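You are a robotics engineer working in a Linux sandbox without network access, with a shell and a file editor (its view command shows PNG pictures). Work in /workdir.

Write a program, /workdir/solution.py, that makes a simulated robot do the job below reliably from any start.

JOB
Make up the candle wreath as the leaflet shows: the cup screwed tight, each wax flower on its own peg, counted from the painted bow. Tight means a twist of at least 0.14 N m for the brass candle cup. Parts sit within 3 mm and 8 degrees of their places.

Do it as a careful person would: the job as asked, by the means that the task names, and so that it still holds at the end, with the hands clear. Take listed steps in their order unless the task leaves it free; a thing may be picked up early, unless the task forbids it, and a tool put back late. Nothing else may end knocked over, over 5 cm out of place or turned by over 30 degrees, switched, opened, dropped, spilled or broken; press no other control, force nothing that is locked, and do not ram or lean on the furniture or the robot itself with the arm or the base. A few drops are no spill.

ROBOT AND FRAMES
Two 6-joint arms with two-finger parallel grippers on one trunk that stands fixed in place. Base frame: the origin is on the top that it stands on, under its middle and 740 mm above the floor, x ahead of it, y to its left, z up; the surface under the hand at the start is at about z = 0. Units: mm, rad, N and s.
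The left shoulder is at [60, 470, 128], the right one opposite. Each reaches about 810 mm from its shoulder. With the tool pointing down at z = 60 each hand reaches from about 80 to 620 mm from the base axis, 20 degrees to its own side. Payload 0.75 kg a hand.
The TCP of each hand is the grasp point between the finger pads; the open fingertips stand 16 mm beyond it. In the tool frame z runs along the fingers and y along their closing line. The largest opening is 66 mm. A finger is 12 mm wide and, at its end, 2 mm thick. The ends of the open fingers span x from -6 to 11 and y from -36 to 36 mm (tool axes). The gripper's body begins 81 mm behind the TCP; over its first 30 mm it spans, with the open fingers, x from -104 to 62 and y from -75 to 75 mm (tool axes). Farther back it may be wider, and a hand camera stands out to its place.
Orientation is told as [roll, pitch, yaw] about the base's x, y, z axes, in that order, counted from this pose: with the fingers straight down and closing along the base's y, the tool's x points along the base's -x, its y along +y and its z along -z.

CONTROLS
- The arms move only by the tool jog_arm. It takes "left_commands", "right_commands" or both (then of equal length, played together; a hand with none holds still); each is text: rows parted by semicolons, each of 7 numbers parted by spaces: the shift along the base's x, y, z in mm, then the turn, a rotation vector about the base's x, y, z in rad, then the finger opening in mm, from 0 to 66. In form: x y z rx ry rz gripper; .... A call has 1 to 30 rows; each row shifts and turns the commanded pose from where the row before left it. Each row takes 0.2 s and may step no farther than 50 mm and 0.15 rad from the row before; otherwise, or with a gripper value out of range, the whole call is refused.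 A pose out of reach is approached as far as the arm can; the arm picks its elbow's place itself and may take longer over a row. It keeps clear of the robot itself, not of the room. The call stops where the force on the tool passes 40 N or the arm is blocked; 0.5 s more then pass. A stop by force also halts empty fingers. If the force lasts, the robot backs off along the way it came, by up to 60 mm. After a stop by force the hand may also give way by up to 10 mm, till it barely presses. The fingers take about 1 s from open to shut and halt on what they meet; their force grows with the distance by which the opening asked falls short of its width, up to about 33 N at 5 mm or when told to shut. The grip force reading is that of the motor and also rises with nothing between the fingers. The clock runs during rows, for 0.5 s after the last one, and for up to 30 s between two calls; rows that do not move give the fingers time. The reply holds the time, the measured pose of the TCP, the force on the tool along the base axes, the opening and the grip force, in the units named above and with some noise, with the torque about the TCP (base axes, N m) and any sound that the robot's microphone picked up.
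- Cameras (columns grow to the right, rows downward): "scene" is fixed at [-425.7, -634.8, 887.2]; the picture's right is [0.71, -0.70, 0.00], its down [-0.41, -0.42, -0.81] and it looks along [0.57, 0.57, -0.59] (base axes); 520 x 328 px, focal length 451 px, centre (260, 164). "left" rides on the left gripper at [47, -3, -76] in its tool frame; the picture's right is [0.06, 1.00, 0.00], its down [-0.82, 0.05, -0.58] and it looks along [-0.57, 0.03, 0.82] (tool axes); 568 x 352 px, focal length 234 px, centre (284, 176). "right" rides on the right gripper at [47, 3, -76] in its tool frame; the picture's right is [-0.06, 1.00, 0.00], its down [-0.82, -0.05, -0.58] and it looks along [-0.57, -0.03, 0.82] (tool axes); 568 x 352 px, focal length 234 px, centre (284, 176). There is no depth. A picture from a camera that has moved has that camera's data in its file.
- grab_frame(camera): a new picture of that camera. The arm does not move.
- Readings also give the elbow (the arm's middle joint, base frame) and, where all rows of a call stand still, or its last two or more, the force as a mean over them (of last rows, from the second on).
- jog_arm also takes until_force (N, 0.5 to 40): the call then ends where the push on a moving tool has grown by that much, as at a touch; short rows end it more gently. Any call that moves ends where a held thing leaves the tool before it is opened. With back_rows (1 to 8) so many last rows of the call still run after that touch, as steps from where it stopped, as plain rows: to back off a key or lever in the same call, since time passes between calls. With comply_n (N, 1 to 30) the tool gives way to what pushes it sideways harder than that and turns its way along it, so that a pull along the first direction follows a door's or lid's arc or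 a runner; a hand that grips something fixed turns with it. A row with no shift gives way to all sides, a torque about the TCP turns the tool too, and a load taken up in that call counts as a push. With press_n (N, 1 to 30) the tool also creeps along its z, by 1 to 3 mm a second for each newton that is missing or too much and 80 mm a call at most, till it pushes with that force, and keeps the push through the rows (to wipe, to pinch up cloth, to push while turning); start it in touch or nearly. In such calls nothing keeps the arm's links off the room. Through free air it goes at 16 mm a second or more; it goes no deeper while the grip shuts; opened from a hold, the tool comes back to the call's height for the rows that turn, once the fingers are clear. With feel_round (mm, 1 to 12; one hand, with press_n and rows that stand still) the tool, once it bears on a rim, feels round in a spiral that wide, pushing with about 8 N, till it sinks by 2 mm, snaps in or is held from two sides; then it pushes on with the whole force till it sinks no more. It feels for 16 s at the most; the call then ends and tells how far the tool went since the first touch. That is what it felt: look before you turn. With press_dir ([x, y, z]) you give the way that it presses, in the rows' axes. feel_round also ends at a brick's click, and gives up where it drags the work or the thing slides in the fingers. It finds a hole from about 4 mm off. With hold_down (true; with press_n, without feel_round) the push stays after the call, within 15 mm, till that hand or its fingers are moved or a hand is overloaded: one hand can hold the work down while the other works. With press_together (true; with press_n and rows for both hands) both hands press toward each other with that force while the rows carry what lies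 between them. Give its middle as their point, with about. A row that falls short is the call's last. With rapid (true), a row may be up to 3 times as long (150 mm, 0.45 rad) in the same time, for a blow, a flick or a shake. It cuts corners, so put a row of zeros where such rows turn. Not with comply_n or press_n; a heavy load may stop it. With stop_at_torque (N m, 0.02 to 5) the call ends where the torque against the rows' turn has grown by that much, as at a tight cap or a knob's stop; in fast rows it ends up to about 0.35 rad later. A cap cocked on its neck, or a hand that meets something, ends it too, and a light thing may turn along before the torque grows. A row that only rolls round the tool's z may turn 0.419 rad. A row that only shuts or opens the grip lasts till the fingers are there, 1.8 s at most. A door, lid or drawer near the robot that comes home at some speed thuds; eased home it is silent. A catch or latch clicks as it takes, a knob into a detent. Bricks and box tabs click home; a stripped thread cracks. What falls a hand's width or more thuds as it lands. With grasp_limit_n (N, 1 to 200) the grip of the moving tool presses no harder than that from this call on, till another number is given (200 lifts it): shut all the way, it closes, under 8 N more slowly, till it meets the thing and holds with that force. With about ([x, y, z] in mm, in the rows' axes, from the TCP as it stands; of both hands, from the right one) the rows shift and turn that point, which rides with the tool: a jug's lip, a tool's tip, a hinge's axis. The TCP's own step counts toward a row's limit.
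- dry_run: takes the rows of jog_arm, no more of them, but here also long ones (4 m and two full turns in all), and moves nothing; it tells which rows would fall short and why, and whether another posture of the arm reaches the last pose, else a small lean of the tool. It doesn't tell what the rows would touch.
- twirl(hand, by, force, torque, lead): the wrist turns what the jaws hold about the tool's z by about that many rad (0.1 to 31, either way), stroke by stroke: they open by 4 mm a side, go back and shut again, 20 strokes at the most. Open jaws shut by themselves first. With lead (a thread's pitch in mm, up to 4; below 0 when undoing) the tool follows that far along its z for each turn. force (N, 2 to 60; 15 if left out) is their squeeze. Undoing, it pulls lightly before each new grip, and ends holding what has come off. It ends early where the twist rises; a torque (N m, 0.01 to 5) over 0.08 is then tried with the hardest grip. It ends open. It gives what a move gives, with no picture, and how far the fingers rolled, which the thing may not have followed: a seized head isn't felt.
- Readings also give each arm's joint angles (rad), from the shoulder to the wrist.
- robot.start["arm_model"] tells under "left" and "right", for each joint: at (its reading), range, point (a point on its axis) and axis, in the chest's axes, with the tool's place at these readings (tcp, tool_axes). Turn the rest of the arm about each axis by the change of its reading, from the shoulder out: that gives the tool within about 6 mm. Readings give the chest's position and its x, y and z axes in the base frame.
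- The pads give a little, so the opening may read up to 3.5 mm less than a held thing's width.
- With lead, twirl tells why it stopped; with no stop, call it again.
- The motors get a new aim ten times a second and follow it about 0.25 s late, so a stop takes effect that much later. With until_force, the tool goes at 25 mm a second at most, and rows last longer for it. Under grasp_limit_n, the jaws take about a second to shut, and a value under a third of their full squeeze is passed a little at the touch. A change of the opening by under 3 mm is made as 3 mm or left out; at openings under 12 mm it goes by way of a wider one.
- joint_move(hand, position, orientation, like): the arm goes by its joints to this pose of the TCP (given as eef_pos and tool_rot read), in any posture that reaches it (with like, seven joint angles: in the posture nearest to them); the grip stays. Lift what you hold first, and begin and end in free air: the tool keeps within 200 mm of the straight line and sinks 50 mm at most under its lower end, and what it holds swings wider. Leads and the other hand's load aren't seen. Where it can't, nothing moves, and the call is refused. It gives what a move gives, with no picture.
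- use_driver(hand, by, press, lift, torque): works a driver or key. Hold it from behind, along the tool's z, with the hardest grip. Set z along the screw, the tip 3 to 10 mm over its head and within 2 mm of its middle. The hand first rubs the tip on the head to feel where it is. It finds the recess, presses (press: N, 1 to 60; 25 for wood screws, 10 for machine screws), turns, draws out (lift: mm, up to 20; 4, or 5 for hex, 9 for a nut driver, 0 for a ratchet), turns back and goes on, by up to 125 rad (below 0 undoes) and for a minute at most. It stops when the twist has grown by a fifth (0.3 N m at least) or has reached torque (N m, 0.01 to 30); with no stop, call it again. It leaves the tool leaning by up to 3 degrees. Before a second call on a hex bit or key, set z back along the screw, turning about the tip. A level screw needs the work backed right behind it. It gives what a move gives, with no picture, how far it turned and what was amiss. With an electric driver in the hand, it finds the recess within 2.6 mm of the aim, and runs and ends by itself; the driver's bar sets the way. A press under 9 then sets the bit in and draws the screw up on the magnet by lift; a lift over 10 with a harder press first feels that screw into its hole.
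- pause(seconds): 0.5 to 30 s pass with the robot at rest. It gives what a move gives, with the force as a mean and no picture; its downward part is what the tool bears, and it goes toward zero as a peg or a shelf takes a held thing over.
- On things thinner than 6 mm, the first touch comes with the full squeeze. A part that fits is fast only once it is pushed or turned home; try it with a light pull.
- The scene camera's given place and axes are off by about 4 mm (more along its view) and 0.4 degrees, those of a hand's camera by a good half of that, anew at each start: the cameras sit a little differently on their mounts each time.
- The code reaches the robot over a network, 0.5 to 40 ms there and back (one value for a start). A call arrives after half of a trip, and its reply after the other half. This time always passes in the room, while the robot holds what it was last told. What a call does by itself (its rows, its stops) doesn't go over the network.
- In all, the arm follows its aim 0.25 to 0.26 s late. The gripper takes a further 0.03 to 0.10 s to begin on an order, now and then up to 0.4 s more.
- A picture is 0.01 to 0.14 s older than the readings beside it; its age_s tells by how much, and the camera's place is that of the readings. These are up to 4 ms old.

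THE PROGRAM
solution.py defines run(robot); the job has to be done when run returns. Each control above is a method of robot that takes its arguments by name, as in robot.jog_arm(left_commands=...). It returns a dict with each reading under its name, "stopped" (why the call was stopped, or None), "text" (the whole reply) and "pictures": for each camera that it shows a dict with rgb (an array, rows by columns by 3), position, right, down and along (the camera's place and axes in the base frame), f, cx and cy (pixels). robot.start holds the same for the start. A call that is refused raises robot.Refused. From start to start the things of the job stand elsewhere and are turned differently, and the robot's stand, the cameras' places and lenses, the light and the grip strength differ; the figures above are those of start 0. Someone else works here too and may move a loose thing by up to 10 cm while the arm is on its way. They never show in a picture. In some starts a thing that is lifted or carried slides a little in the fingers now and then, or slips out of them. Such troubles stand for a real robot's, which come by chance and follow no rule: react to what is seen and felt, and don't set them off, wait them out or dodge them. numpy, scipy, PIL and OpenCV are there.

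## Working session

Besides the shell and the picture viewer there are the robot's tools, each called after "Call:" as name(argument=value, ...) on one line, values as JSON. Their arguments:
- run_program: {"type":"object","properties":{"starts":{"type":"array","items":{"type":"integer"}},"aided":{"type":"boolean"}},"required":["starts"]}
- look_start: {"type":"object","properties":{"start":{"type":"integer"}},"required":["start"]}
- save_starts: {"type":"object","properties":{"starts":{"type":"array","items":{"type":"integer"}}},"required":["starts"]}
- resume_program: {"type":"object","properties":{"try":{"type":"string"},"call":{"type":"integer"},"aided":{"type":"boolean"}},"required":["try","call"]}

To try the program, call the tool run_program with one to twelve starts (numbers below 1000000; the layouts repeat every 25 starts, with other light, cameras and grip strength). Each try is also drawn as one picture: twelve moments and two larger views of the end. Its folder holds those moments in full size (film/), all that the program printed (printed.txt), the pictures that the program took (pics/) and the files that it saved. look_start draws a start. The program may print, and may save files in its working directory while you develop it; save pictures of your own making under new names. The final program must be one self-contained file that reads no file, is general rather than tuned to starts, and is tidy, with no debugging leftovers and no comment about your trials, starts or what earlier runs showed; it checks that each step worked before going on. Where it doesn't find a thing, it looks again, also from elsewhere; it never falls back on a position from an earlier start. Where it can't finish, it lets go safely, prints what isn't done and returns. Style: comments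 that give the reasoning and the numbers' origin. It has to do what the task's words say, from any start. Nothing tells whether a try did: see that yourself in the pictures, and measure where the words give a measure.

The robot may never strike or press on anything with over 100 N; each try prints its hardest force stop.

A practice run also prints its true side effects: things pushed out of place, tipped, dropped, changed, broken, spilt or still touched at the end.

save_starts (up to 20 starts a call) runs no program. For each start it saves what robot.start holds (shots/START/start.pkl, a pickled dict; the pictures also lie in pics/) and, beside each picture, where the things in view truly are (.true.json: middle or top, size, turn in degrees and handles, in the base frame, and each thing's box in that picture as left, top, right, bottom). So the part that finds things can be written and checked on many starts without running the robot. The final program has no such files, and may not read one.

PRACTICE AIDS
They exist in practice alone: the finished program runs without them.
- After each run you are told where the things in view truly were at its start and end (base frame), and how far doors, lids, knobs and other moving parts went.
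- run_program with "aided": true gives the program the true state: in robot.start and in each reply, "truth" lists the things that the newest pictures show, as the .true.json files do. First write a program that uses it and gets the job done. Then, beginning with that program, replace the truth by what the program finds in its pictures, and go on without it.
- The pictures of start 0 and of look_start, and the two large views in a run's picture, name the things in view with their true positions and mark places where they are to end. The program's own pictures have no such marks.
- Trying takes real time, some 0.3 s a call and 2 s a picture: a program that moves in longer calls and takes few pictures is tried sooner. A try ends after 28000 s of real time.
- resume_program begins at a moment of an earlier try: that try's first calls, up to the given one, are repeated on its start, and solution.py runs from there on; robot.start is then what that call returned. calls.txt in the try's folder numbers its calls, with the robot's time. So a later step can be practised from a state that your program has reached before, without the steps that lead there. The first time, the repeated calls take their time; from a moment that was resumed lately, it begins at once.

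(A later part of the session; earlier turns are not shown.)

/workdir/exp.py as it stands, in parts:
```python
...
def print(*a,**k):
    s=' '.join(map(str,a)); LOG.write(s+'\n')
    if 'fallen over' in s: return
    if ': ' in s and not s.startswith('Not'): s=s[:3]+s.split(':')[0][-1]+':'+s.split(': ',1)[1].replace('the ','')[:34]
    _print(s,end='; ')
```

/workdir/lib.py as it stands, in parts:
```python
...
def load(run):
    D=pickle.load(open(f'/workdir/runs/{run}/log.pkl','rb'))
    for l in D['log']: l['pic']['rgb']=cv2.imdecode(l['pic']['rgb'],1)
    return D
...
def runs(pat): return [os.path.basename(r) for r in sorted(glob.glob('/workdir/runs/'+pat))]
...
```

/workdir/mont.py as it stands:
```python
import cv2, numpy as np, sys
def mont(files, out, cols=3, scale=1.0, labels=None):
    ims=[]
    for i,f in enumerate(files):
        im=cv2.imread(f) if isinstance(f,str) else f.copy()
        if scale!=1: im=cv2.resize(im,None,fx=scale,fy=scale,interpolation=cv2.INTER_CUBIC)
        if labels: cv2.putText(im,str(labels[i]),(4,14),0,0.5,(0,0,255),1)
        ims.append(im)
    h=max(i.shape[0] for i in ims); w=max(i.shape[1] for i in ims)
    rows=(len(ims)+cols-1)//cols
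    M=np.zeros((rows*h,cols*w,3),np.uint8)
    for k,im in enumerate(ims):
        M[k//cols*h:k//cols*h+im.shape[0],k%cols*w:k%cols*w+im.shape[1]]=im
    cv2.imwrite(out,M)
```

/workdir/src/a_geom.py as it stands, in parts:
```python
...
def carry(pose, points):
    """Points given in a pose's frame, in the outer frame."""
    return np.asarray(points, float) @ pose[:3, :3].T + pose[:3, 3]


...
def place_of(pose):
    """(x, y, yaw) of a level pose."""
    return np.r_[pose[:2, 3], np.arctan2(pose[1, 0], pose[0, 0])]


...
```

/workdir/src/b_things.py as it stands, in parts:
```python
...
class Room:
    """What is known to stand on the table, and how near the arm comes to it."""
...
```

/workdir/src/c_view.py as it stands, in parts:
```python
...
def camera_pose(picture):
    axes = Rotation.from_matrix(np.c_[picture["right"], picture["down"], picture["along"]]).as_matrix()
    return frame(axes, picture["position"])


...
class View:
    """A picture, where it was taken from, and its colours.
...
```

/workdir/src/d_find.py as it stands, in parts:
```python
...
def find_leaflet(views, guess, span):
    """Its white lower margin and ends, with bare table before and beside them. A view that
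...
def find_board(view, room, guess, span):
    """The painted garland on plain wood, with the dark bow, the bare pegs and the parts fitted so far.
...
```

```bash
cd /workdir && cat > leafchk2.py <<'E'
from lib import *
import json
ims=[];lab=[]
for r in runs(sys.argv[1]):
    def pic(f):
        j=json.load(open(f[:-4]+'.json')); j={k:(np.array(v) if isinstance(v,list) else v) for k,v in j.items()}; return j
    fs=sorted(glob.glob(f'runs/{r}/pics/*.png'))
    f=[f for f in fs if 'scene' in f][1]; p=pic(f); p['rgb']=cv2.imread(f)[...,::-1]
    L=find_leaflet([View(p,camera_pose(p))],(500,100,0),(160,320,0.2))
    u,v=np.meshgrid(np.arange(-40,-230,-0.8),np.arange(170,-10,-0.8))
    X=carry(L,np.stack([v*0.5,u,v*0.866],-1)); mid=carry(L,[40,-138,70]); best=(0,None)
    for f in fs:
        if 'scene' in f: continue
        p=pic(f); P=camera_pose(p); loc=(mid-P[:3,3])@P[:3,:3]
        if loc[2]<50: continue
        q=loc[:2]/loc[2]*p['f']
        if abs(q[0])<45 and 20<q[1]<120 or abs(q[0])<230 and -130<q[1]<-90:
            s=abs((mid-P[:3,3])@(L[:3,:3]@[0.866,0,-0.5]))/np.linalg.norm(loc)**2
            if s>best[0]: best=(s,f,P,p)
    if best[1] is None: continue
    _,f,P,p=best; loc=(X-P[:3,3])@P[:3,:3]; q=(loc[...,:2]/loc[...,2:]*p['f']+[p['cx'],p['cy']]).astype(np.float32)
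    ims.append(cv2.remap(cv2.imread(f),q[...,0],q[...,1],cv2.INTER_CUBIC)); lab.append(r[-3:])
mont(ims,'v/a.png',4,1.2,lab)
E
python3 leafchk2.py '045*'
```

```text
(no output)
```

View /workdir/v/a.png

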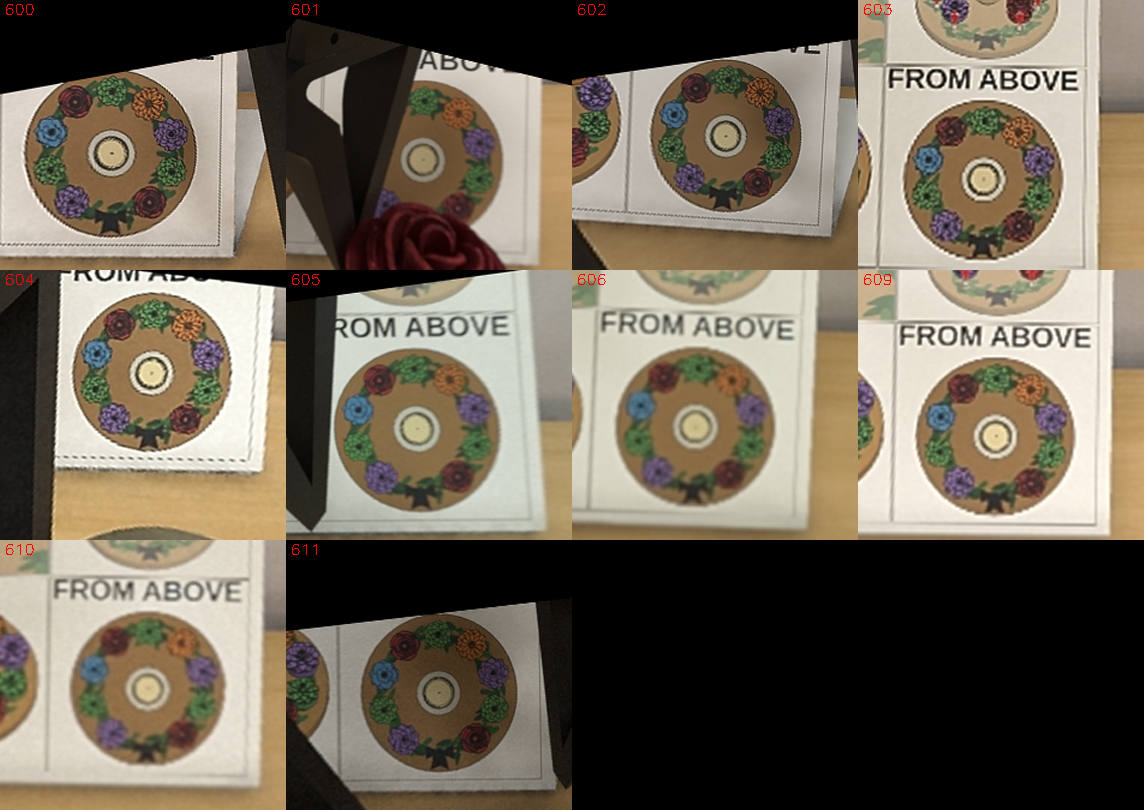

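Call:
run_program(starts=[612,613,614,615,616,617,618,619,620,621,622,623])

```text
start 612: the program ran to its end; ended at 1095 s after 759 calls; force stops 0; side effects: none; picture: runs/046_start612/film.png
truly, at the start (base frame, mm): wreath board middle [329.0, 12.0, 15.0], turned -95.0 degrees; wreath rose middle [123.0, -6.0, 20.0], turned -55.0 degrees; wreath succulent middle [150.0, -216.0, 15.0], turned 18.0 degrees; wreath peony middle [456.0, -370.0, 16.0], turned 168.0 degrees; wreath daisy middle [293.0, 371.0, 10.0], turned 12.0 degrees; wreath succulent middle [140.0, 88.0, 15.0], turned -76.0 degrees; wreath rose middle [416.0, -293.0, 20.0], turned -176.0 degrees; wreath blossom middle [143.0, 314.0, 12.0], turned 52.0 degrees; wreath succulent middle [272.0, -165.0, 15.0], turned -81.0 degrees; wreath peony middle [365.0, 378.0, 16.0], turned -79.0 degrees; pillar candle middle [296.0, -258.0, 39.0], turned 75.0 degrees; china drip ring middle [313.0, 253.0, 6.0], turned -53.0 degrees; brass candle cup middle [442.0, -199.0, 13.0], turned -18.0 degrees; candle wreath leaflet middle [587.0, -39.0, 133.0], turned -90.0 degrees
truly, at the end (base frame, mm): wreath board middle [330.0, 14.0, 15.0], turned -96.0 degrees; wreath rose middle [265.0, -26.0, 40.0], turned -57.0 degrees; wreath succulent middle [316.0, 90.0, 35.0], turned 67.0 degrees; wreath peony middle [348.0, -61.0, 36.0], turned -151.0 degrees; wreath daisy middle [388.0, -37.0, 30.0], turned 127.0 degrees; wreath succulent middle [407.0, 6.0, 35.0], turned 97.0 degrees; wreath rose middle [397.0, 53.0, 40.0], turned 59.0 degrees; wreath blossom middle [362.0, 84.0, 32.0], turned 120.0 degrees; wreath succulent middle [301.0, -57.0, 35.0], turned -162.0 degrees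; wreath peony middle [274.0, 68.0, 36.0], turned -57.0 degrees; pillar candle middle [330.0, 15.0, 73.0], turned -43.0 degrees; china drip ring middle [331.0, 15.0, 52.0], turned 9.0 degrees; brass candle cup middle [330.0, 14.0, 33.0], turned 144.0 degrees; tall upright middle [415.0, -587.0, 107.0], turned -90.0 degrees; short upright middle [365.0, -587.0, 65.0], turned -90.0 degrees; tall upright middle [415.0, -643.0, 107.0], turned -90.0 degrees
rose on peg 6: the rose isn't where it was
The wreath is made up.

start 613: the program ran to its end; ended at 967 s after 665 calls; force stops 0; side effects: none; picture: runs/046_start613/film.png
truly, at the start (base frame, mm): wreath board middle [357.0, 23.0, 15.0], turned -9.0 degrees; wreath rose middle [273.0, 348.0, 20.0], turned -110.0 degrees; wreath succulent middle [146.0, -12.0, 15.0], turned 40.0 degrees; wreath peony middle [472.0, -335.0, 16.0], turned -78.0 degrees; wreath daisy middle [186.0, 133.0, 10.0], turned 157.0 degrees; wreath succulent middle [305.0, 269.0, 15.0], turned -104.0 degrees; wreath rose middle [376.0, -264.0, 20.0], turned -94.0 degrees; wreath blossom middle [439.0, 258.0, 12.0], turned -150.0 degrees; wreath succulent middle [158.0, -185.0, 15.0], turned -2.0 degrees; wreath peony middle [373.0, 364.0, 16.0], turned 111.0 degrees; pillar candle middle [274.0, -310.0, 39.0], turned -25.0 degrees; china drip ring middle [136.0, 263.0, 6.0], turned -51.0 degrees; brass candle cup middle [217.0, -150.0, 13.0], turned 94.0 degrees; candle wreath leaflet middle [601.0, 2.0, 133.0], turned -89.0 degrees; tall upright middle [415.0, -587.0, 107.0], turned -90.0 degrees; short upright middle [365.0, -587.0, 65.0], turned -90.0 degrees
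truly, at the end (base frame, mm): wreath board middle [351.0, 29.0, 15.0], turned -17.0 degrees; wreath rose middle [326.0, 101.0, 40.0], turned -71.0 degrees; wreath succulent middle [416.0, -13.0, 35.0], turned -130.0 degrees; wreath peony middle [289.0, -15.0, 36.0], turned -33.0 degrees; wreath daisy middle [412.0, 76.0, 30.0], turned 180.0 degrees; wreath succulent middle [274.0, 29.0, 35.0], turned -129.0 degrees; wreath rose middle [379.0, -43.0, 40.0], turned -73.0 degrees; wreath blossom middle [289.0, 73.0, 32.0], turned 162.0 degrees; wreath succulent middle [373.0, 103.0, 35.0], turned 39.0 degrees; wreath peony middle [428.0, 32.0, 36.0], turned -70.0 degrees; pillar candle middle [351.0, 29.0, 73.0], turned -148.0 degrees; china drip ring middle [351.0, 29.0, 52.0], turned -137.0 degrees; brass candle cup middle [351.0, 29.0, 33.0], turned -123.0 degrees; tall upright middle [415.0, -587.0, 107.0], turned -90.0 degrees; short upright middle [365.0, -587.0, 65.0], turned -90.0 degrees; tall upright middle [415.0, -643.0, 107.0], turned -90.0 degrees
The wreath is made up.

start 614: the program ran to its end; ended at 1114 s after 772 calls; force stops 0; side effects: none; picture: runs/046_start614/film.png
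truly, at the start (base frame, mm): wreath board middle [268.0, 113.0, 15.0], turned 11.0 degrees; wreath rose middle [228.0, 424.0, 20.0], turned -167.0 degrees; wreath succulent middle [486.0, 35.0, 15.0], turned -168.0 degrees; wreath peony middle [180.0, -97.0, 16.0], turned -153.0 degrees; wreath daisy middle [405.0, 536.0, 10.0], turned 94.0 degrees; wreath succulent middle [571.0, 423.0, 15.0], turned -52.0 degrees; wreath rose middle [477.0, 142.0, 20.0], turned -16.0 degrees; wreath blossom middle [224.0, 346.0, 12.0], turned 60.0 degrees; wreath succulent middle [384.0, -99.0, 15.0], turned 73.0 degrees; wreath peony middle [477.0, 261.0, 16.0], turned -88.0 degrees; pillar candle middle [318.0, -148.0, 39.0], turned -104.0 degrees; china drip ring middle [409.0, 390.0, 6.0], turned -63.0 degrees; brass candle cup middle [475.0, -162.0, 13.0], turned -88.0 degrees; candle wreath leaflet middle [638.0, 153.0, 133.0], turned -93.0 degrees; tall upright middle [465.0, -437.0, 107.0], turned -90.0 degrees; header sign middle [290.0, -450.0, 31.0], turned -90.0 degrees
truly, at the end (base frame, mm): wreath board middle [267.0, 113.0, 15.0], turned 11.0 degrees; wreath rose middle [326.0, 63.0, 40.0], turned 150.0 degrees; wreath succulent middle [252.0, 188.0, 35.0], turned -161.0 degrees; wreath peony middle [334.0, 152.0, 36.0], turned 26.0 degrees; wreath daisy middle [299.0, 184.0, 30.0], turned 32.0 degrees; wreath succulent middle [344.0, 106.0, 35.0], turned 124.0 degrees; wreath rose middle [211.0, 166.0, 40.0], turned -42.0 degrees; wreath blossom middle [191.0, 124.0, 32.0], turned 27.0 degrees; wreath succulent middle [199.0, 77.0, 35.0], turned -72.0 degrees; wreath peony middle [233.0, 44.0, 36.0], turned -128.0 degrees; pillar candle middle [267.0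, 113.0, 73.0], turned -46.0 degrees; china drip ring middle [267.0, 112.0, 52.0], turned -110.0 degrees; brass candle cup middle [267.0, 113.0, 33.0], turned 133.0 degrees; header sign middle [290.0, -450.0, 31.0], turned -90.0 degrees; tall upright middle [465.0, -437.0, 107.0], turned -90.0 degrees; short upright middle [415.0, -437.0, 65.0], turned -90.0 degrees
The wreath is made up.

start 615: the program ran to its end; ended at 961 s after 662 calls; force stops 0; side effects: none; picture: runs/046_start615/film.png
truly, at the start (base frame, mm): wreath board middle [387.0, 48.0, 15.0], turned -84.0 degrees; wreath rose middle [431.0, 233.0, 20.0], turned -90.0 degrees; wreath succulent middle [405.0, -144.0, 15.0], turned -3.0 degrees; wreath peony middle [121.0, -183.0, 16.0], turned -14.0 degrees; wreath daisy middle [567.0, 285.0, 10.0], turned -57.0 degrees; wreath succulent middle [257.0, 267.0, 15.0], turned -117.0 degrees; wreath rose middle [228.0, -16.0, 20.0], turned 81.0 degrees; wreath blossom middle [167.0, 202.0, 12.0], turned -172.0 degrees; wreath succulent middle [105.0, -52.0, 15.0], turned -18.0 degrees; wreath peony middle [391.0, 394.0, 16.0], turned -103.0 degrees; pillar candle middle [281.0, -336.0, 39.0], turned 96.0 degrees; china drip ring middle [205.0, 64.0, 6.0], turned -20.0 degrees; brass candle cup middle [474.0, -121.0, 13.0], turned -147.0 degrees; candle wreath leaflet middle [655.0, 6.0, 133.0], turned -90.0 degrees
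truly, at the end (base frame, mm): wreath board middle [387.0, 47.0, 15.0], turned -84.0 degrees; wreath rose middle [445.0, 98.0, 40.0], turned -100.0 degrees; wreath succulent middle [373.0, -28.0, 35.0], turned 123.0 degrees; wreath peony middle [419.0, -22.0, 36.0], turned 105.0 degrees; wreath daisy middle [454.0, 9.0, 30.0], turned -88.0 degrees; wreath succulent middle [464.0, 55.0, 35.0], turned 31.0 degrees; wreath rose middle [331.0, -6.0, 40.0], turned -10.0 degrees; wreath blossom middle [405.0, 122.0, 32.0], turned -149.0 degrees; wreath succulent middle [358.0, 119.0, 35.0], turned 46.0 degrees; wreath peony middle [322.0, 89.0, 36.0], turned -145.0 degrees; pillar candle middle [387.0, 47.0, 73.0], turned -32.0 degrees; china drip ring middle [388.0, 46.0, 52.0], turned 91.0 degrees; brass candle cup middle [387.0, 47.0, 33.0], turned 75.0 degrees; header sign middle [290.0, -600.0, 31.0], turned -90.0 degrees; tall upright middle [465.0, -643.0, 107.0], turned -90.0 degrees; sign rest middle [290.0, -600.0, 8.0], turned -90.0 degrees
The wreath is made up.

start 616: the program ran to its end; ended at 943 s after 660 calls; force stops 0; side effects: none; picture: runs/046_start616/film.png
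truly, at the start (base frame, mm): wreath board middle [310.0, 10.0, 15.0], turned -90.0 degrees; wreath rose middle [145.0, 109.0, 20.0], turned 52.0 degrees; wreath succulent middle [281.0, -274.0, 15.0], turned -156.0 degrees; wreath peony middle [239.0, -196.0, 16.0], turned -81.0 degrees; wreath daisy middle [307.0, 375.0, 10.0], turned -173.0 degrees; wreath succulent middle [467.0, 155.0, 15.0], turned 11.0 degrees; wreath rose middle [425.0, -173.0, 20.0], turned 6.0 degrees; wreath blossom middle [137.0, -43.0, 12.0], turned -39.0 degrees; wreath succulent middle [74.0, -47.0, 15.0], turned -176.0 degrees; wreath peony middle [322.0, 187.0, 16.0], turned -115.0 degrees; pillar candle middle [354.0, -281.0, 39.0], turned 161.0 degrees; china drip ring middle [188.0, 359.0, 6.0], turned 66.0 degrees; brass candle cup middle [9.0, -165.0, 13.0], turned 65.0 degrees; tall upright middle [415.0, -587.0, 107.0], turned -90.0 degrees; short upright middle [365.0, -587.0, 65.0], turned -90.0 degrees; tall upright middle [415.0, -643.0, 107.0], turned -90.0 degrees
truly, at the end (base frame, mm): wreath board middle [311.0, 11.0, 15.0], turned -90.0 degrees; wreath rose middle [374.0, 56.0, 40.0], turned 24.0 degrees; wreath succulent middle [289.0, -63.0, 35.0], turned 177.0 degrees; wreath peony middle [336.0, -61.0, 36.0], turned -81.0 degrees; wreath daisy middle [374.0, -34.0, 30.0], turned -56.0 degrees; wreath succulent middle [388.0, 11.0, 35.0], turned -5.0 degrees; wreath rose middle [250.0, -36.0, 40.0], turned 34.0 degrees; wreath blossom middle [336.0, 84.0, 32.0], turned -57.0 degrees; wreath succulent middle [290.0, 85.0, 35.0], turned -101.0 degrees; wreath peony middle [251.0, 58.0, 36.0], turned -133.0 degrees; pillar candle middle [311.0, 11.0,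 73.0], turned 71.0 degrees; china drip ring middle [311.0, 12.0, 52.0], turned 138.0 degrees; brass candle cup middle [311.0, 11.0, 33.0], turned -158.0 degrees; tall upright middle [415.0, -587.0, 107.0], turned -90.0 degrees; short upright middle [365.0, -587.0, 65.0], turned -90.0 degrees; tall upright middle [415.0, -643.0, 107.0], turned -90.0 degrees
The wreath is made up.

start 617: the program ran to its end; ended at 958 s after 647 calls; force stops 0; side effects: none; picture: runs/046_start617/film.png
truly, at the start (base frame, mm): wreath board middle [335.0, 9.0, 15.0], turned -88.0 degrees; wreath rose middle [56.0, 93.0, 20.0], turned -170.0 degrees; wreath succulent middle [137.0, -36.0, 15.0], turned -154.0 degrees; wreath peony middle [134.0, -176.0, 16.0], turned 1.0 degrees; wreath daisy middle [323.0, 162.0, 10.0], turned -174.0 degrees; wreath succulent middle [499.0, 352.0, 15.0], turned -137.0 degrees; wreath rose middle [401.0, -355.0, 20.0], turned -152.0 degrees; wreath blossom middle [413.0, 220.0, 12.0], turned -153.0 degrees; wreath succulent middle [291.0, -286.0, 15.0], turned -174.0 degrees; wreath peony middle [199.0, 264.0, 16.0], turned 180.0 degrees; pillar candle middle [573.0, -276.0, 39.0], turned 46.0 degrees; china drip ring middle [252.0, 389.0, 6.0], turned 177.0 degrees; brass candle cup middle [284.0, -146.0, 13.0], turned 166.0 degrees; candle wreath leaflet middle [603.0, -3.0, 133.0], turned -86.0 degrees; tall upright middle [415.0, -587.0, 107.0], turned -90.0 degrees
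truly, at the end (base frame, mm): wreath board middle [336.0, 12.0, 15.0], turned -88.0 degrees; wreath rose middle [397.0, 59.0, 40.0], turned -129.0 degrees; wreath succulent middle [413.0, 15.0, 35.0], turned 24.0 degrees; wreath peony middle [364.0, -60.0, 36.0], turned -22.0 degrees; wreath daisy middle [400.0, -31.0, 30.0], turned -26.0 degrees; wreath succulent middle [311.0, 85.0, 35.0], turned -34.0 degrees; wreath rose middle [277.0, -38.0, 40.0], turned -108.0 degrees; wreath blossom middle [358.0, 85.0, 32.0], turned -171.0 degrees; wreath succulent middle [317.0, -63.0, 35.0], turned 126.0 degrees; wreath peony middle [273.0, 56.0, 36.0], turned 173.0 degrees; pillar candle middle [336.0, 12.0, 73.0], turned 121.0 degrees; china drip ring middle [336.0, 13.0, 52.0], turned -123.0 degrees; brass candle cup middle [336.0, 12.0, 33.0], turned -47.0 degrees; tall upright middle [415.0, -587.0, 107.0], turned -90.0 degrees; short upright middle [365.0, -587.0, 65.0], turned -90.0 degrees; tall upright middle [415.0, -643.0, 107.0], turned -90.0 degrees
The wreath is made up.

start 618: the program ran to its end; ended at 1086 s after 744 calls; force stops 0; side effects: none; picture: runs/046_start618/film.png
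truly, at the start (base frame, mm): wreath board middle [310.0, -46.0, 15.0], turned 8.0 degrees; wreath rose middle [334.0, 297.0, 20.0], turned -5.0 degrees; wreath succulent middle [234.0, -229.0, 15.0], turned 44.0 degrees; wreath peony middle [138.0, -194.0, 16.0], turned -128.0 degrees; wreath daisy middle [474.0, 318.0, 10.0], turned -4.0 degrees; wreath succulent middle [261.0, 405.0, 15.0], turned -4.0 degrees; wreath rose middle [354.0, -229.0, 20.0], turned 94.0 degrees; wreath blossom middle [105.0, 281.0, 12.0], turned 126.0 degrees; wreath succulent middle [234.0, -406.0, 15.0], turned -144.0 degrees; wreath peony middle [395.0, 127.0, 16.0], turned 16.0 degrees; pillar candle middle [133.0, 30.0, 39.0], turned 53.0 degrees; china drip ring middle [301.0, 165.0, 6.0], turned -106.0 degrees; brass candle cup middle [148.0, -347.0, 13.0], turned -130.0 degrees; tall upright middle [415.0, -587.0, 107.0], turned -90.0 degrees; short upright middle [365.0, -587.0, 65.0], turned -90.0 degrees; tall upright middle [415.0, -643.0, 107.0], turned -90.0 degrees
truly, at the end (base frame, mm): wreath board middle [312.0, -43.0, 15.0], turned 8.0 degrees; wreath rose middle [367.0, -97.0, 40.0], turned -25.0 degrees; wreath succulent middle [388.0, -54.0, 35.0], turned 105.0 degrees; wreath peony middle [381.0, -8.0, 36.0], turned -148.0 degrees; wreath daisy middle [347.0, 25.0, 30.0], turned -40.0 degrees; wreath succulent middle [302.0, 33.0, 35.0], turned -36.0 degrees; wreath rose middle [259.0, 13.0, 40.0], turned 71.0 degrees; wreath blossom middle [236.0, -28.0, 32.0], turned -95.0 degrees; wreath succulent middle [241.0, -75.0, 35.0], turned -99.0 degrees; wreath peony middle [273.0, -110.0, 36.0], turned -100.0 degrees; pillar candle middle [312.0, -43.0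, 73.0], turned 31.0 degrees; china drip ring middle [311.0, -44.0, 52.0], turned 92.0 degrees; brass candle cup middle [312.0, -43.0, 33.0], turned -98.0 degrees; tall upright middle [415.0, -587.0, 107.0], turned -90.0 degrees; short upright middle [365.0, -587.0, 65.0], turned -90.0 degrees; tall upright middle [415.0, -643.0, 107.0], turned -90.0 degrees
The wreath is made up.

start 619: the program ran to its end; ended at 1067 s after 749 calls; force stops 0; side effects: none; picture: runs/046_start619/film.png
truly, at the start (base frame, mm): wreath board middle [281.0, 37.0, 15.0], turned 5.0 degrees; wreath rose middle [122.0, 108.0, 20.0], turned 41.0 degrees; wreath succulent middle [319.0, -409.0, 15.0], turned 119.0 degrees; wreath peony middle [109.0, -229.0, 16.0], turned -59.0 degrees; wreath daisy middle [270.0, 319.0, 10.0], turned 115.0 degrees; wreath succulent middle [103.0, 282.0, 15.0], turned -157.0 degrees; wreath rose middle [313.0, -231.0, 20.0], turned -85.0 degrees; wreath blossom middle [457.0, 165.0, 12.0], turned 40.0 degrees; wreath succulent middle [231.0, -242.0, 15.0], turned -42.0 degrees; wreath peony middle [342.0, 196.0, 16.0], turned -177.0 degrees; pillar candle middle [311.0, -143.0, 39.0], turned -74.0 degrees; china drip ring middle [472.0, 326.0, 6.0], turned 85.0 degrees; brass candle cup middle [236.0, -405.0, 13.0], turned 6.0 degrees; candle wreath leaflet middle [609.0, -11.0, 133.0], turned -90.0 degrees; tall upright middle [415.0, -587.0, 107.0], turned -90.0 degrees; short upright middle [365.0, -587.0, 65.0], turned -90.0 degrees
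truly, at the end (base frame, mm): wreath board middle [282.0, 37.0, 15.0], turned 5.0 degrees; wreath rose middle [232.0, 96.0, 40.0], turned -10.0 degrees; wreath succulent middle [210.0, 9.0, 35.0], turned 178.0 degrees; wreath peony middle [239.0, -27.0, 36.0], turned -41.0 degrees; wreath daisy middle [321.0, 103.0, 30.0], turned 97.0 degrees; wreath succulent middle [275.0, 113.0, 35.0], turned -126.0 degrees; wreath rose middle [334.0, -19.0, 40.0], turned -70.0 degrees; wreath blossom middle [207.0, 56.0, 32.0], turned 6.0 degrees; wreath succulent middle [357.0, 22.0, 35.0], turned 172.0 degrees; wreath peony middle [352.0, 68.0, 36.0], turned 176.0 degrees; pillar candle middle [281.0, 37.0, 73.0], turned 74.0 degrees; china drip ring middle [281.0, 37.0, 52.0], turned 40.0 degrees; brass candle cup middle [282.0, 37.0, 33.0], turned -149.0 degrees; tall upright middle [415.0, -587.0, 107.0], turned -90.0 degrees; short upright middle [365.0, -587.0, 65.0], turned -90.0 degrees; tall upright middle [415.0, -643.0, 107.0], turned -90.0 degrees
drip ring on the cup: stopped in row 6 (left hand): the held thing left the tool; the commanded pose is now the measured one
candle in the cup: stopped in row 6 (right hand): the held thing left the tool; the commanded pose is now the measured one
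The wreath is made up.

start 620: the program ran to its end; ended at 1134 s after 789 calls; force stops 0; side effects: none; picture: runs/046_start620/film.png
truly, at the start (base frame, mm): wreath board middle [381.0, 92.0, 15.0], turned 94.0 degrees; wreath rose middle [142.0, 302.0, 20.0], turned -25.0 degrees; wreath succulent middle [186.0, 127.0, 15.0], turned -58.0 degrees; wreath peony middle [271.0, -74.0, 16.0], turned -163.0 degrees; wreath daisy middle [593.0, 305.0, 10.0], turned -59.0 degrees; wreath succulent middle [310.0, 253.0, 15.0], turned 27.0 degrees; wreath rose middle [133.0, -285.0, 20.0], turned -78.0 degrees; wreath blossom middle [376.0, 301.0, 12.0], turned -152.0 degrees; wreath succulent middle [362.0, -140.0, 15.0], turned -114.0 degrees; wreath peony middle [393.0, 376.0, 16.0], turned 26.0 degrees; pillar candle middle [434.0, -198.0, 39.0], turned 154.0 degrees; china drip ring middle [290.0, 373.0, 6.0], turned -164.0 degrees; brass candle cup middle [456.0, -123.0, 13.0], turned -38.0 degrees; candle wreath leaflet middle [643.0, 15.0, 133.0], turned -89.0 degrees
truly, at the end (base frame, mm): wreath board middle [381.0, 92.0, 15.0], turned 94.0 degrees; wreath rose middle [438.0, 143.0, 40.0], turned 68.0 degrees; wreath succulent middle [304.0, 86.0, 35.0], turned -45.0 degrees; wreath peony middle [351.0, 162.0, 36.0], turned 65.0 degrees; wreath daisy middle [315.0, 132.0, 30.0], turned 161.0 degrees; wreath succulent middle [408.0, 19.0, 35.0], turned -100.0 degrees; wreath rose middle [322.0, 43.0, 40.0], turned 143.0 degrees; wreath blossom middle [362.0, 17.0, 32.0], turned -101.0 degrees; wreath succulent middle [398.0, 167.0, 35.0], turned -39.0 degrees; wreath peony middle [445.0, 49.0, 36.0], turned -138.0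 degrees; pillar candle middle [381.0, 91.0, 73.0], turned -121.0 degrees; china drip ring middle [381.0, 91.0, 52.0], turned 169.0 degrees; tall upright middle [465.0, -537.0, 107.0], turned -90.0 degrees; short upright middle [415.0, -537.0, 65.0], turned -90.0 degrees; header sign middle [290.0, -550.0, 31.0], turned -90.0 degrees; sign rest middle [290.0, -550.0, 8.0], turned -90.0 degrees
The wreath is made up.

start 621: the program ran to its end; ended at 1034 s after 698 calls; force stops 0; side effects: none; picture: runs/046_start621/film.png
truly, at the start (base frame, mm): wreath board middle [260.0, 10.0, 15.0], turned -90.0 degrees; wreath rose middle [81.0, 193.0, 20.0], turned 165.0 degrees; wreath succulent middle [49.0, -268.0, 15.0], turned 12.0 degrees; wreath peony middle [209.0, -275.0, 16.0], turned 78.0 degrees; wreath daisy middle [265.0, 219.0, 10.0], turned -130.0 degrees; wreath succulent middle [328.0, 200.0, 15.0], turned 177.0 degrees; wreath rose middle [458.0, -311.0, 20.0], turned 65.0 degrees; wreath blossom middle [50.0, 111.0, 12.0], turned -108.0 degrees; wreath succulent middle [87.0, -55.0, 15.0], turned -29.0 degrees; wreath peony middle [407.0, 76.0, 16.0], turned -8.0 degrees; pillar candle middle [116.0, -337.0, 39.0], turned 24.0 degrees; china drip ring middle [373.0, 347.0, 6.0], turned 18.0 degrees; brass candle cup middle [351.0, -205.0, 13.0], turned -69.0 degrees; candle wreath leaflet middle [551.0, 12.0, 133.0], turned -88.0 degrees; tall upright middle [365.0, -587.0, 107.0], turned -90.0 degrees; short upright middle [315.0, -587.0, 65.0], turned -90.0 degrees
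truly, at the end (base frame, mm): wreath board middle [260.0, 11.0, 15.0], turned -90.0 degrees; wreath rose middle [323.0, 55.0, 40.0], turned 155.0 degrees; wreath succulent middle [239.0, -63.0, 35.0], turned -47.0 degrees; wreath peony middle [285.0, -62.0, 36.0], turned 86.0 degrees; wreath daisy middle [323.0, -34.0, 30.0], turned -9.0 degrees; wreath succulent middle [337.0, 11.0, 35.0], turned -121.0 degrees; wreath rose middle [200.0, -37.0, 40.0], turned 166.0 degrees; wreath blossom middle [285.0, 84.0, 32.0], turned -88.0 degrees; wreath succulent middle [238.0, 85.0, 35.0], turned 26.0 degrees; wreath peony middle [199.0, 58.0, 36.0], turned 8.0 degrees; pillar candle middle [261.0, 10.0, 73.0], turned -62.0 degrees; china drip ring middle [261.0, 10.0, 52.0], turned -27.0 degrees; brass candle cup middle [260.0, 11.0, 33.0], turned 93.0 degrees; tall upright middle [365.0, -587.0, 107.0], turned -90.0 degrees; short upright middle [315.0, -587.0, 65.0], turned -90.0 degrees; tall upright middle [365.0, -643.0, 107.0], turned -90.0 degrees
rose on peg 1: the rose isn't where it was
The wreath is made up.

start 622: the program ran to its end; ended at 1001 s after 702 calls; force stops 0; side effects: none; picture: runs/046_start622/film.png
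truly, at the start (base frame, mm): wreath board middle [310.0, 60.0, 15.0], turned -90.0 degrees; wreath rose middle [303.0, 234.0, 20.0], turned -124.0 degrees; wreath succulent middle [302.0, -131.0, 15.0], turned 58.0 degrees; wreath peony middle [302.0, -237.0, 16.0], turned -62.0 degrees; wreath daisy middle [126.0, 232.0, 10.0], turned -76.0 degrees; wreath succulent middle [146.0, 300.0, 15.0], turned 116.0 degrees; wreath rose middle [236.0, -118.0, 20.0], turned 17.0 degrees; wreath blossom middle [325.0, 305.0, 12.0], turned 104.0 degrees; wreath succulent middle [463.0, -290.0, 15.0], turned 117.0 degrees; wreath peony middle [403.0, 339.0, 16.0], turned 25.0 degrees; pillar candle middle [453.0, 36.0, 39.0], turned -149.0 degrees; china drip ring middle [200.0, 225.0, 6.0], turned -9.0 degrees; brass candle cup middle [114.0, 70.0, 13.0], turned -147.0 degrees; candle wreath leaflet middle [595.0, 40.0, 133.0], turned -89.0 degrees
truly, at the end (base frame, mm): wreath board middle [310.0, 59.0, 15.0], turned -90.0 degrees; wreath rose middle [250.0, 12.0, 40.0], turned -147.0 degrees; wreath succulent middle [289.0, 133.0, 35.0], turned 179.0 degrees; wreath peony middle [335.0, -14.0, 36.0], turned -104.0 degrees; wreath daisy middle [373.0, 14.0, 30.0], turned 42.0 degrees; wreath succulent middle [387.0, 59.0, 35.0], turned 43.0 degrees; wreath rose middle [373.0, 104.0, 40.0], turned 40.0 degrees; wreath blossom middle [336.0, 132.0, 32.0], turned 85.0 degrees; wreath succulent middle [288.0, -15.0, 35.0], turned 122.0 degrees; wreath peony middle [250.0, 107.0, 36.0], turned -17.0 degrees; pillar candle middle [310.0, 59.0, 73.0], turned 45.0 degrees; china drip ring middle [310.0, 59.0, 52.0], turned -8.0 degrees; tall upright middle [415.0, -537.0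, 107.0], turned -90.0 degrees; short upright middle [365.0, -537.0, 65.0], turned -90.0 degrees; tall upright middle [415.0, -593.0, 107.0], turned -90.0 degrees; header sign middle [240.0, -550.0, 31.0], turned -90.0 degrees
The wreath is made up.

start 623: the program ran to its end; ended at 199 s after 80 calls; force stops 0; side effects: none; picture: runs/046_start623/film.png
truly, at the start (base frame, mm): wreath board middle [360.0, 60.0, 15.0], turned -90.0 degrees; wreath rose middle [291.0, 244.0, 20.0], turned 2.0 degrees; wreath succulent middle [326.0, -90.0, 15.0], turned -80.0 degrees; wreath peony middle [377.0, -312.0, 16.0], turned -49.0 degrees; wreath daisy middle [192.0, 379.0, 10.0], turned -116.0 degrees; wreath succulent middle [261.0, 339.0, 15.0], turned -48.0 degrees; wreath rose middle [383.0, -210.0, 20.0], turned -44.0 degrees; wreath blossom middle [185.0, 148.0, 12.0], turned -61.0 degrees; wreath succulent middle [179.0, 12.0, 15.0], turned 133.0 degrees; wreath peony middle [342.0, 316.0, 16.0], turned -68.0 degrees; pillar candle middle [237.0, -132.0, 39.0], turned 33.0 degrees; china drip ring middle [446.0, 279.0, 6.0], turned 33.0 degrees; brass candle cup middle [136.0, -296.0, 13.0], turned -122.0 degrees; candle wreath leaflet middle [633.0, -35.0, 133.0], turned -88.0 degrees; tall upright middle [465.0, -537.0, 107.0], turned -90.0 degrees; short upright middle [415.0, -537.0, 65.0], turned -90.0 degrees
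truly, at the end (base frame, mm): wreath board middle [360.0, 60.0, 15.0], turned -90.0 degrees; wreath succulent middle [326.0, -90.0, 15.0], turned -80.0 degrees; wreath peony middle [377.0, -312.0, 16.0], turned -49.0 degrees; wreath rose middle [383.0, -210.0, 20.0], turned -44.0 degrees; wreath blossom middle [185.0, 148.0, 12.0], turned -61.0 degrees; wreath succulent middle [179.0, 12.0, 15.0], turned 133.0 degrees; pillar candle middle [237.0, -132.0, 39.0], turned 33.0 degrees; brass candle cup middle [136.0, -296.0, 13.0], turned -122.0 degrees; tall upright middle [465.0, -537.0, 107.0], turned -90.0 degrees; short upright middle [415.0, -537.0, 65.0], turned -90.0 degrees; header sign middle [290.0, -550.0, 31.0], turned -90.0 degrees; sign rest middle [290.0, -550.0, 8.0], turned -90.0 degrees; upright block middle [440.0, -565.0, 12.0], turned -90.0 degrees
Can't go on: the board's pegs don't show well enough
Not done: cup on the stud; rose on peg 1; succulent on peg 2; peony on peg 3; daisy on peg 4; succulent on peg 5; rose on peg 6; blossom on peg 7; succulent on peg 8; peony on peg 9; drip ring on the cup; candle in the cup
```

```bash
cd /workdir && ls runs/046_start623/pics | grep png | tr '\n' ' '; python3 - <<'E'
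from mont import mont
import glob
f=sorted(glob.glob('runs/046_start623/pics/*.png'))
f=[f[2]]+f[3:11]
mont(f,'v/a.png',3,0.8,[x.split('/')[-1] for x in f])
E
awk '{printf "%s:%s ", $1,substr($4,1,1)}' runs/046_start623/calls.txt
```

```text
000_left.png 000_right.png 000_scene.png 004_scene.png 009_left.png 011_left.png 014_left.png 017_left.png 019_left.png 022_scene.png 027_left.png 029_left.png 032_left.png 035_left.png 037_left.png 040_scene.png 045_left.png 047_left.png 050_left.png 053_left.png 055_left.png 058_scene.png 062_left.png 065_left.png 067_left.png 070_left.png 072_left.png 075_scene.png 079_left.png 081_left.png 083_left.png 086_left.png 088_left.png 091_scene.png 095_left.png 097_left.png 099_left.png 102_left.png 104_left.png 1:j 2:j 3:g 4:j 5:j 6:g 7:j 8:g 9:j 10:g 11:j 12:g 13:j 14:g 15:j 16:g 17:j 18:j 19:g 20:j 21:g 22:j 23:g 24:j 25:g 26:j 27:g 28:j 29:g 30:j 31:j 32:g 33:j 34:g 35:j 36:g 37:j 38:g 39:j 40:g 41:j 42:g 43:j 44:j 45:g 46:j 47:g 48:j 49:g 50:j 51:g 52:j 53:g 54:j 55:g 56:j 57:j 58:g 59:j 60:g 61:j 62:g 63:j 64:g 65:j 66:g 67:j 68:g 69:j 70:j 71:g 72:j 73:g 74:j 75:g 76:j 77:g 78:j 79:g 80:j 
```

View /workdir/v/a.png

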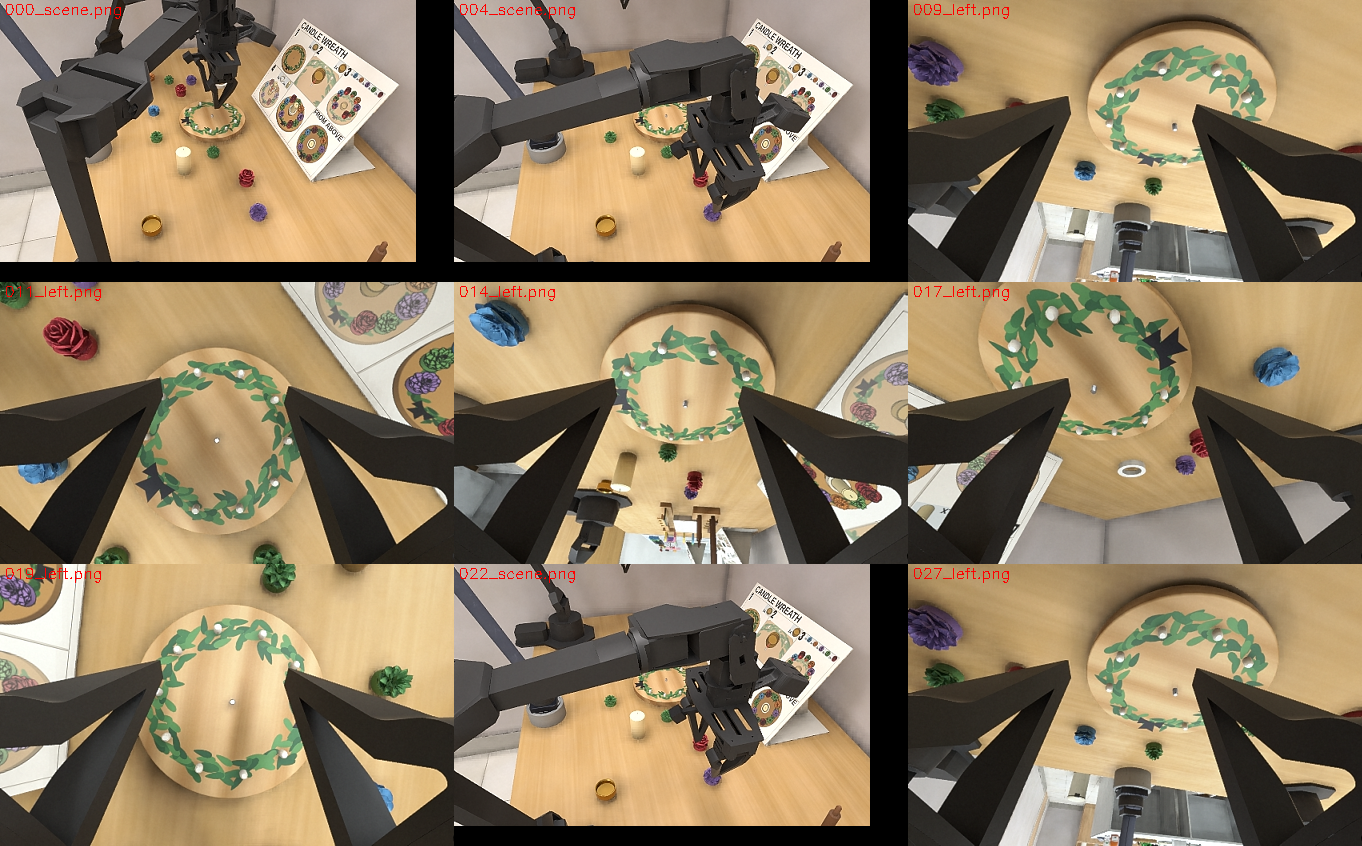

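```bash
cd /workdir && cat > t_g.py <<'E'
from lib import *
import json
def pic(f):
    j=json.load(open(f[:-4]+'.json')); j={k:(np.array(v) if isinstance(v,list) else v) for k,v in j.items()}; j['rgb']=cv2.imread(f)[...,::-1].copy(); return j
if __name__=='__main__':
  for f in ('000','004','022'):
    p=pic(f'runs/046_start623/pics/{f}_scene.png'); v=View(p,camera_pose(p)); room=Room()
    room.leaflet=find_leaflet([v],(500,100,0),(160,320,0.2)); r=find_board(v,room,(300,100,0),(300,400,np.pi))
    print(f,place_of(room.leaflet),r[0]*[1,1,57.3],r[1:])
  seen={}
  for f in sorted(glob.glob('runs/*/pics/000_scene.json'))+sorted(glob.glob('shots/*/pics/000_scene.json')):
    n=int(f.split('/')[1].split('start')[-1]); j=json.load(open(f)); seen[n]=(np.array(j['position']),j['f'])
  for k in range(25):
    print(k,' '.join(f"{n}:({p[0]:.0f},{p[1]:.0f},{p[2]:.0f})" for n,(p,f) in sorted(seen.items()) if n%25==k))
E
python3 t_g.py
```

```text
000 [555.   -29.     0.02] [376.25  69.5  179.78] (np.float64(0.712953064892743), np.float64(1.0))
004 [562.   -53.     0.09] [378.75  67.25  -0.18] (np.float64(0.6440466803473395), np.float64(1.0))
022 [553.   -50.     0.06] [378.5   67.25   0.18] (np.float64(0.5979385247101654), np.float64(1.0))
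0 0:(-426,-635,887) 200:(-419,-785,1379) 600:(39,153,1061)
1 1:(-20,247,1065) 101:(-280,-498,762) 201:(-452,-507,534) 501:(-449,-725,970) 601:(-156,-393,922)
2 2:(67,356,1176) 202:(-60,-2,1168) 602:(-23,-32,1176)
3 3:(40,165,1031) 103:(-76,119,989) 203:(-0,-22,1002) 603:(-43,94,1002)
4 4:(-267,-136,1370) 104:(3,248,1081) 204:(-318,-16,1366) 604:(-144,356,1392)
5 5:(28,-91,1140) 105:(92,26,1154) 205:(96,-100,1149) 605:(-127,-128,1093)
6 6:(-233,-683,1240) 106:(-338,92,1387) 206:(-44,86,1109) 506:(-182,283,1405) 606:(-64,139,1097)
7 7:(-100,86,1454) 107:(-103,180,1082) 207:(48,77,1126) 607:(-58,235,1086)
8 8:(-212,123,1381) 108:(-20,60,1072) 208:(-38,50,1066) 508:(-210,176,1380) 608:(61,81,1089)
9 9:(-166,377,1372) 109:(109,421,1059) 209:(-33,20,1435) 609:(-40,249,1063)
10 10:(-32,-31,1363) 110:(-12,-56,1366) 210:(148,91,1055) 610:(28,-104,996)
11 11:(123,66,1066) 111:(22,-115,1027) 211:(-63,-47,1008) 511:(-210,-498,700) 611:(56,63,1052)
12 12:(45,-36,1069) 112:(-341,-613,452) 212:(42,84,1065) 412:(58,-573,861) 612:(-124,453,872)
13 13:(-31,133,1014) 113:(37,68,1044) 213:(-152,104,1347) 413:(-62,-38,1008) 513:(-95,1,648) 613:(-61,8,1010)
14 14:(-37,23,1404) 114:(95,316,1076) 214:(-13,543,1367) 414:(-410,-388,423) 614:(-377,-435,394)
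15 15:(-25,300,1383) 215:(40,244,1042) 415:(-129,265,1363) 615:(108,162,1071)
16 16:(-200,-120,1287) 216:(124,289,990) 416:(-102,238,1318) 516:(-110,205,1320) 616:(28,13,1021)
17 17:(49,-13,1105) 217:(-155,93,1411) 417:(-53,-80,1073) 617:(129,-835,562)
18 18:(26,58,1075) 218:(-33,-64,1110) 418:(42,51,1079) 618:(-130,-15,1077)
19 19:(39,37,1120) 219:(-308,-1053,1456) 419:(-309,-106,1385) 619:(62,-10,1126)
20 20:(-89,-134,1055) 120:(71,58,1120) 220:(74,180,1112) 420:(-102,208,1056) 620:(-113,-56,1058)
21 21:(-94,-179,1013) 121:(-16,282,1016) 321:(-90,-78,1031) 421:(-702,-1486,1446) 621:(-36,254,1019)
22 22:(51,-34,1056) 322:(-186,-140,1342) 522:(-86,-117,1004) 622:(-254,-494,1202)
23 23:(-178,-8,1313) 423:(24,-410,890) 623:(168,-725,613)
24 24:(-202,-24,1387) 424:(-166,351,1358)
```

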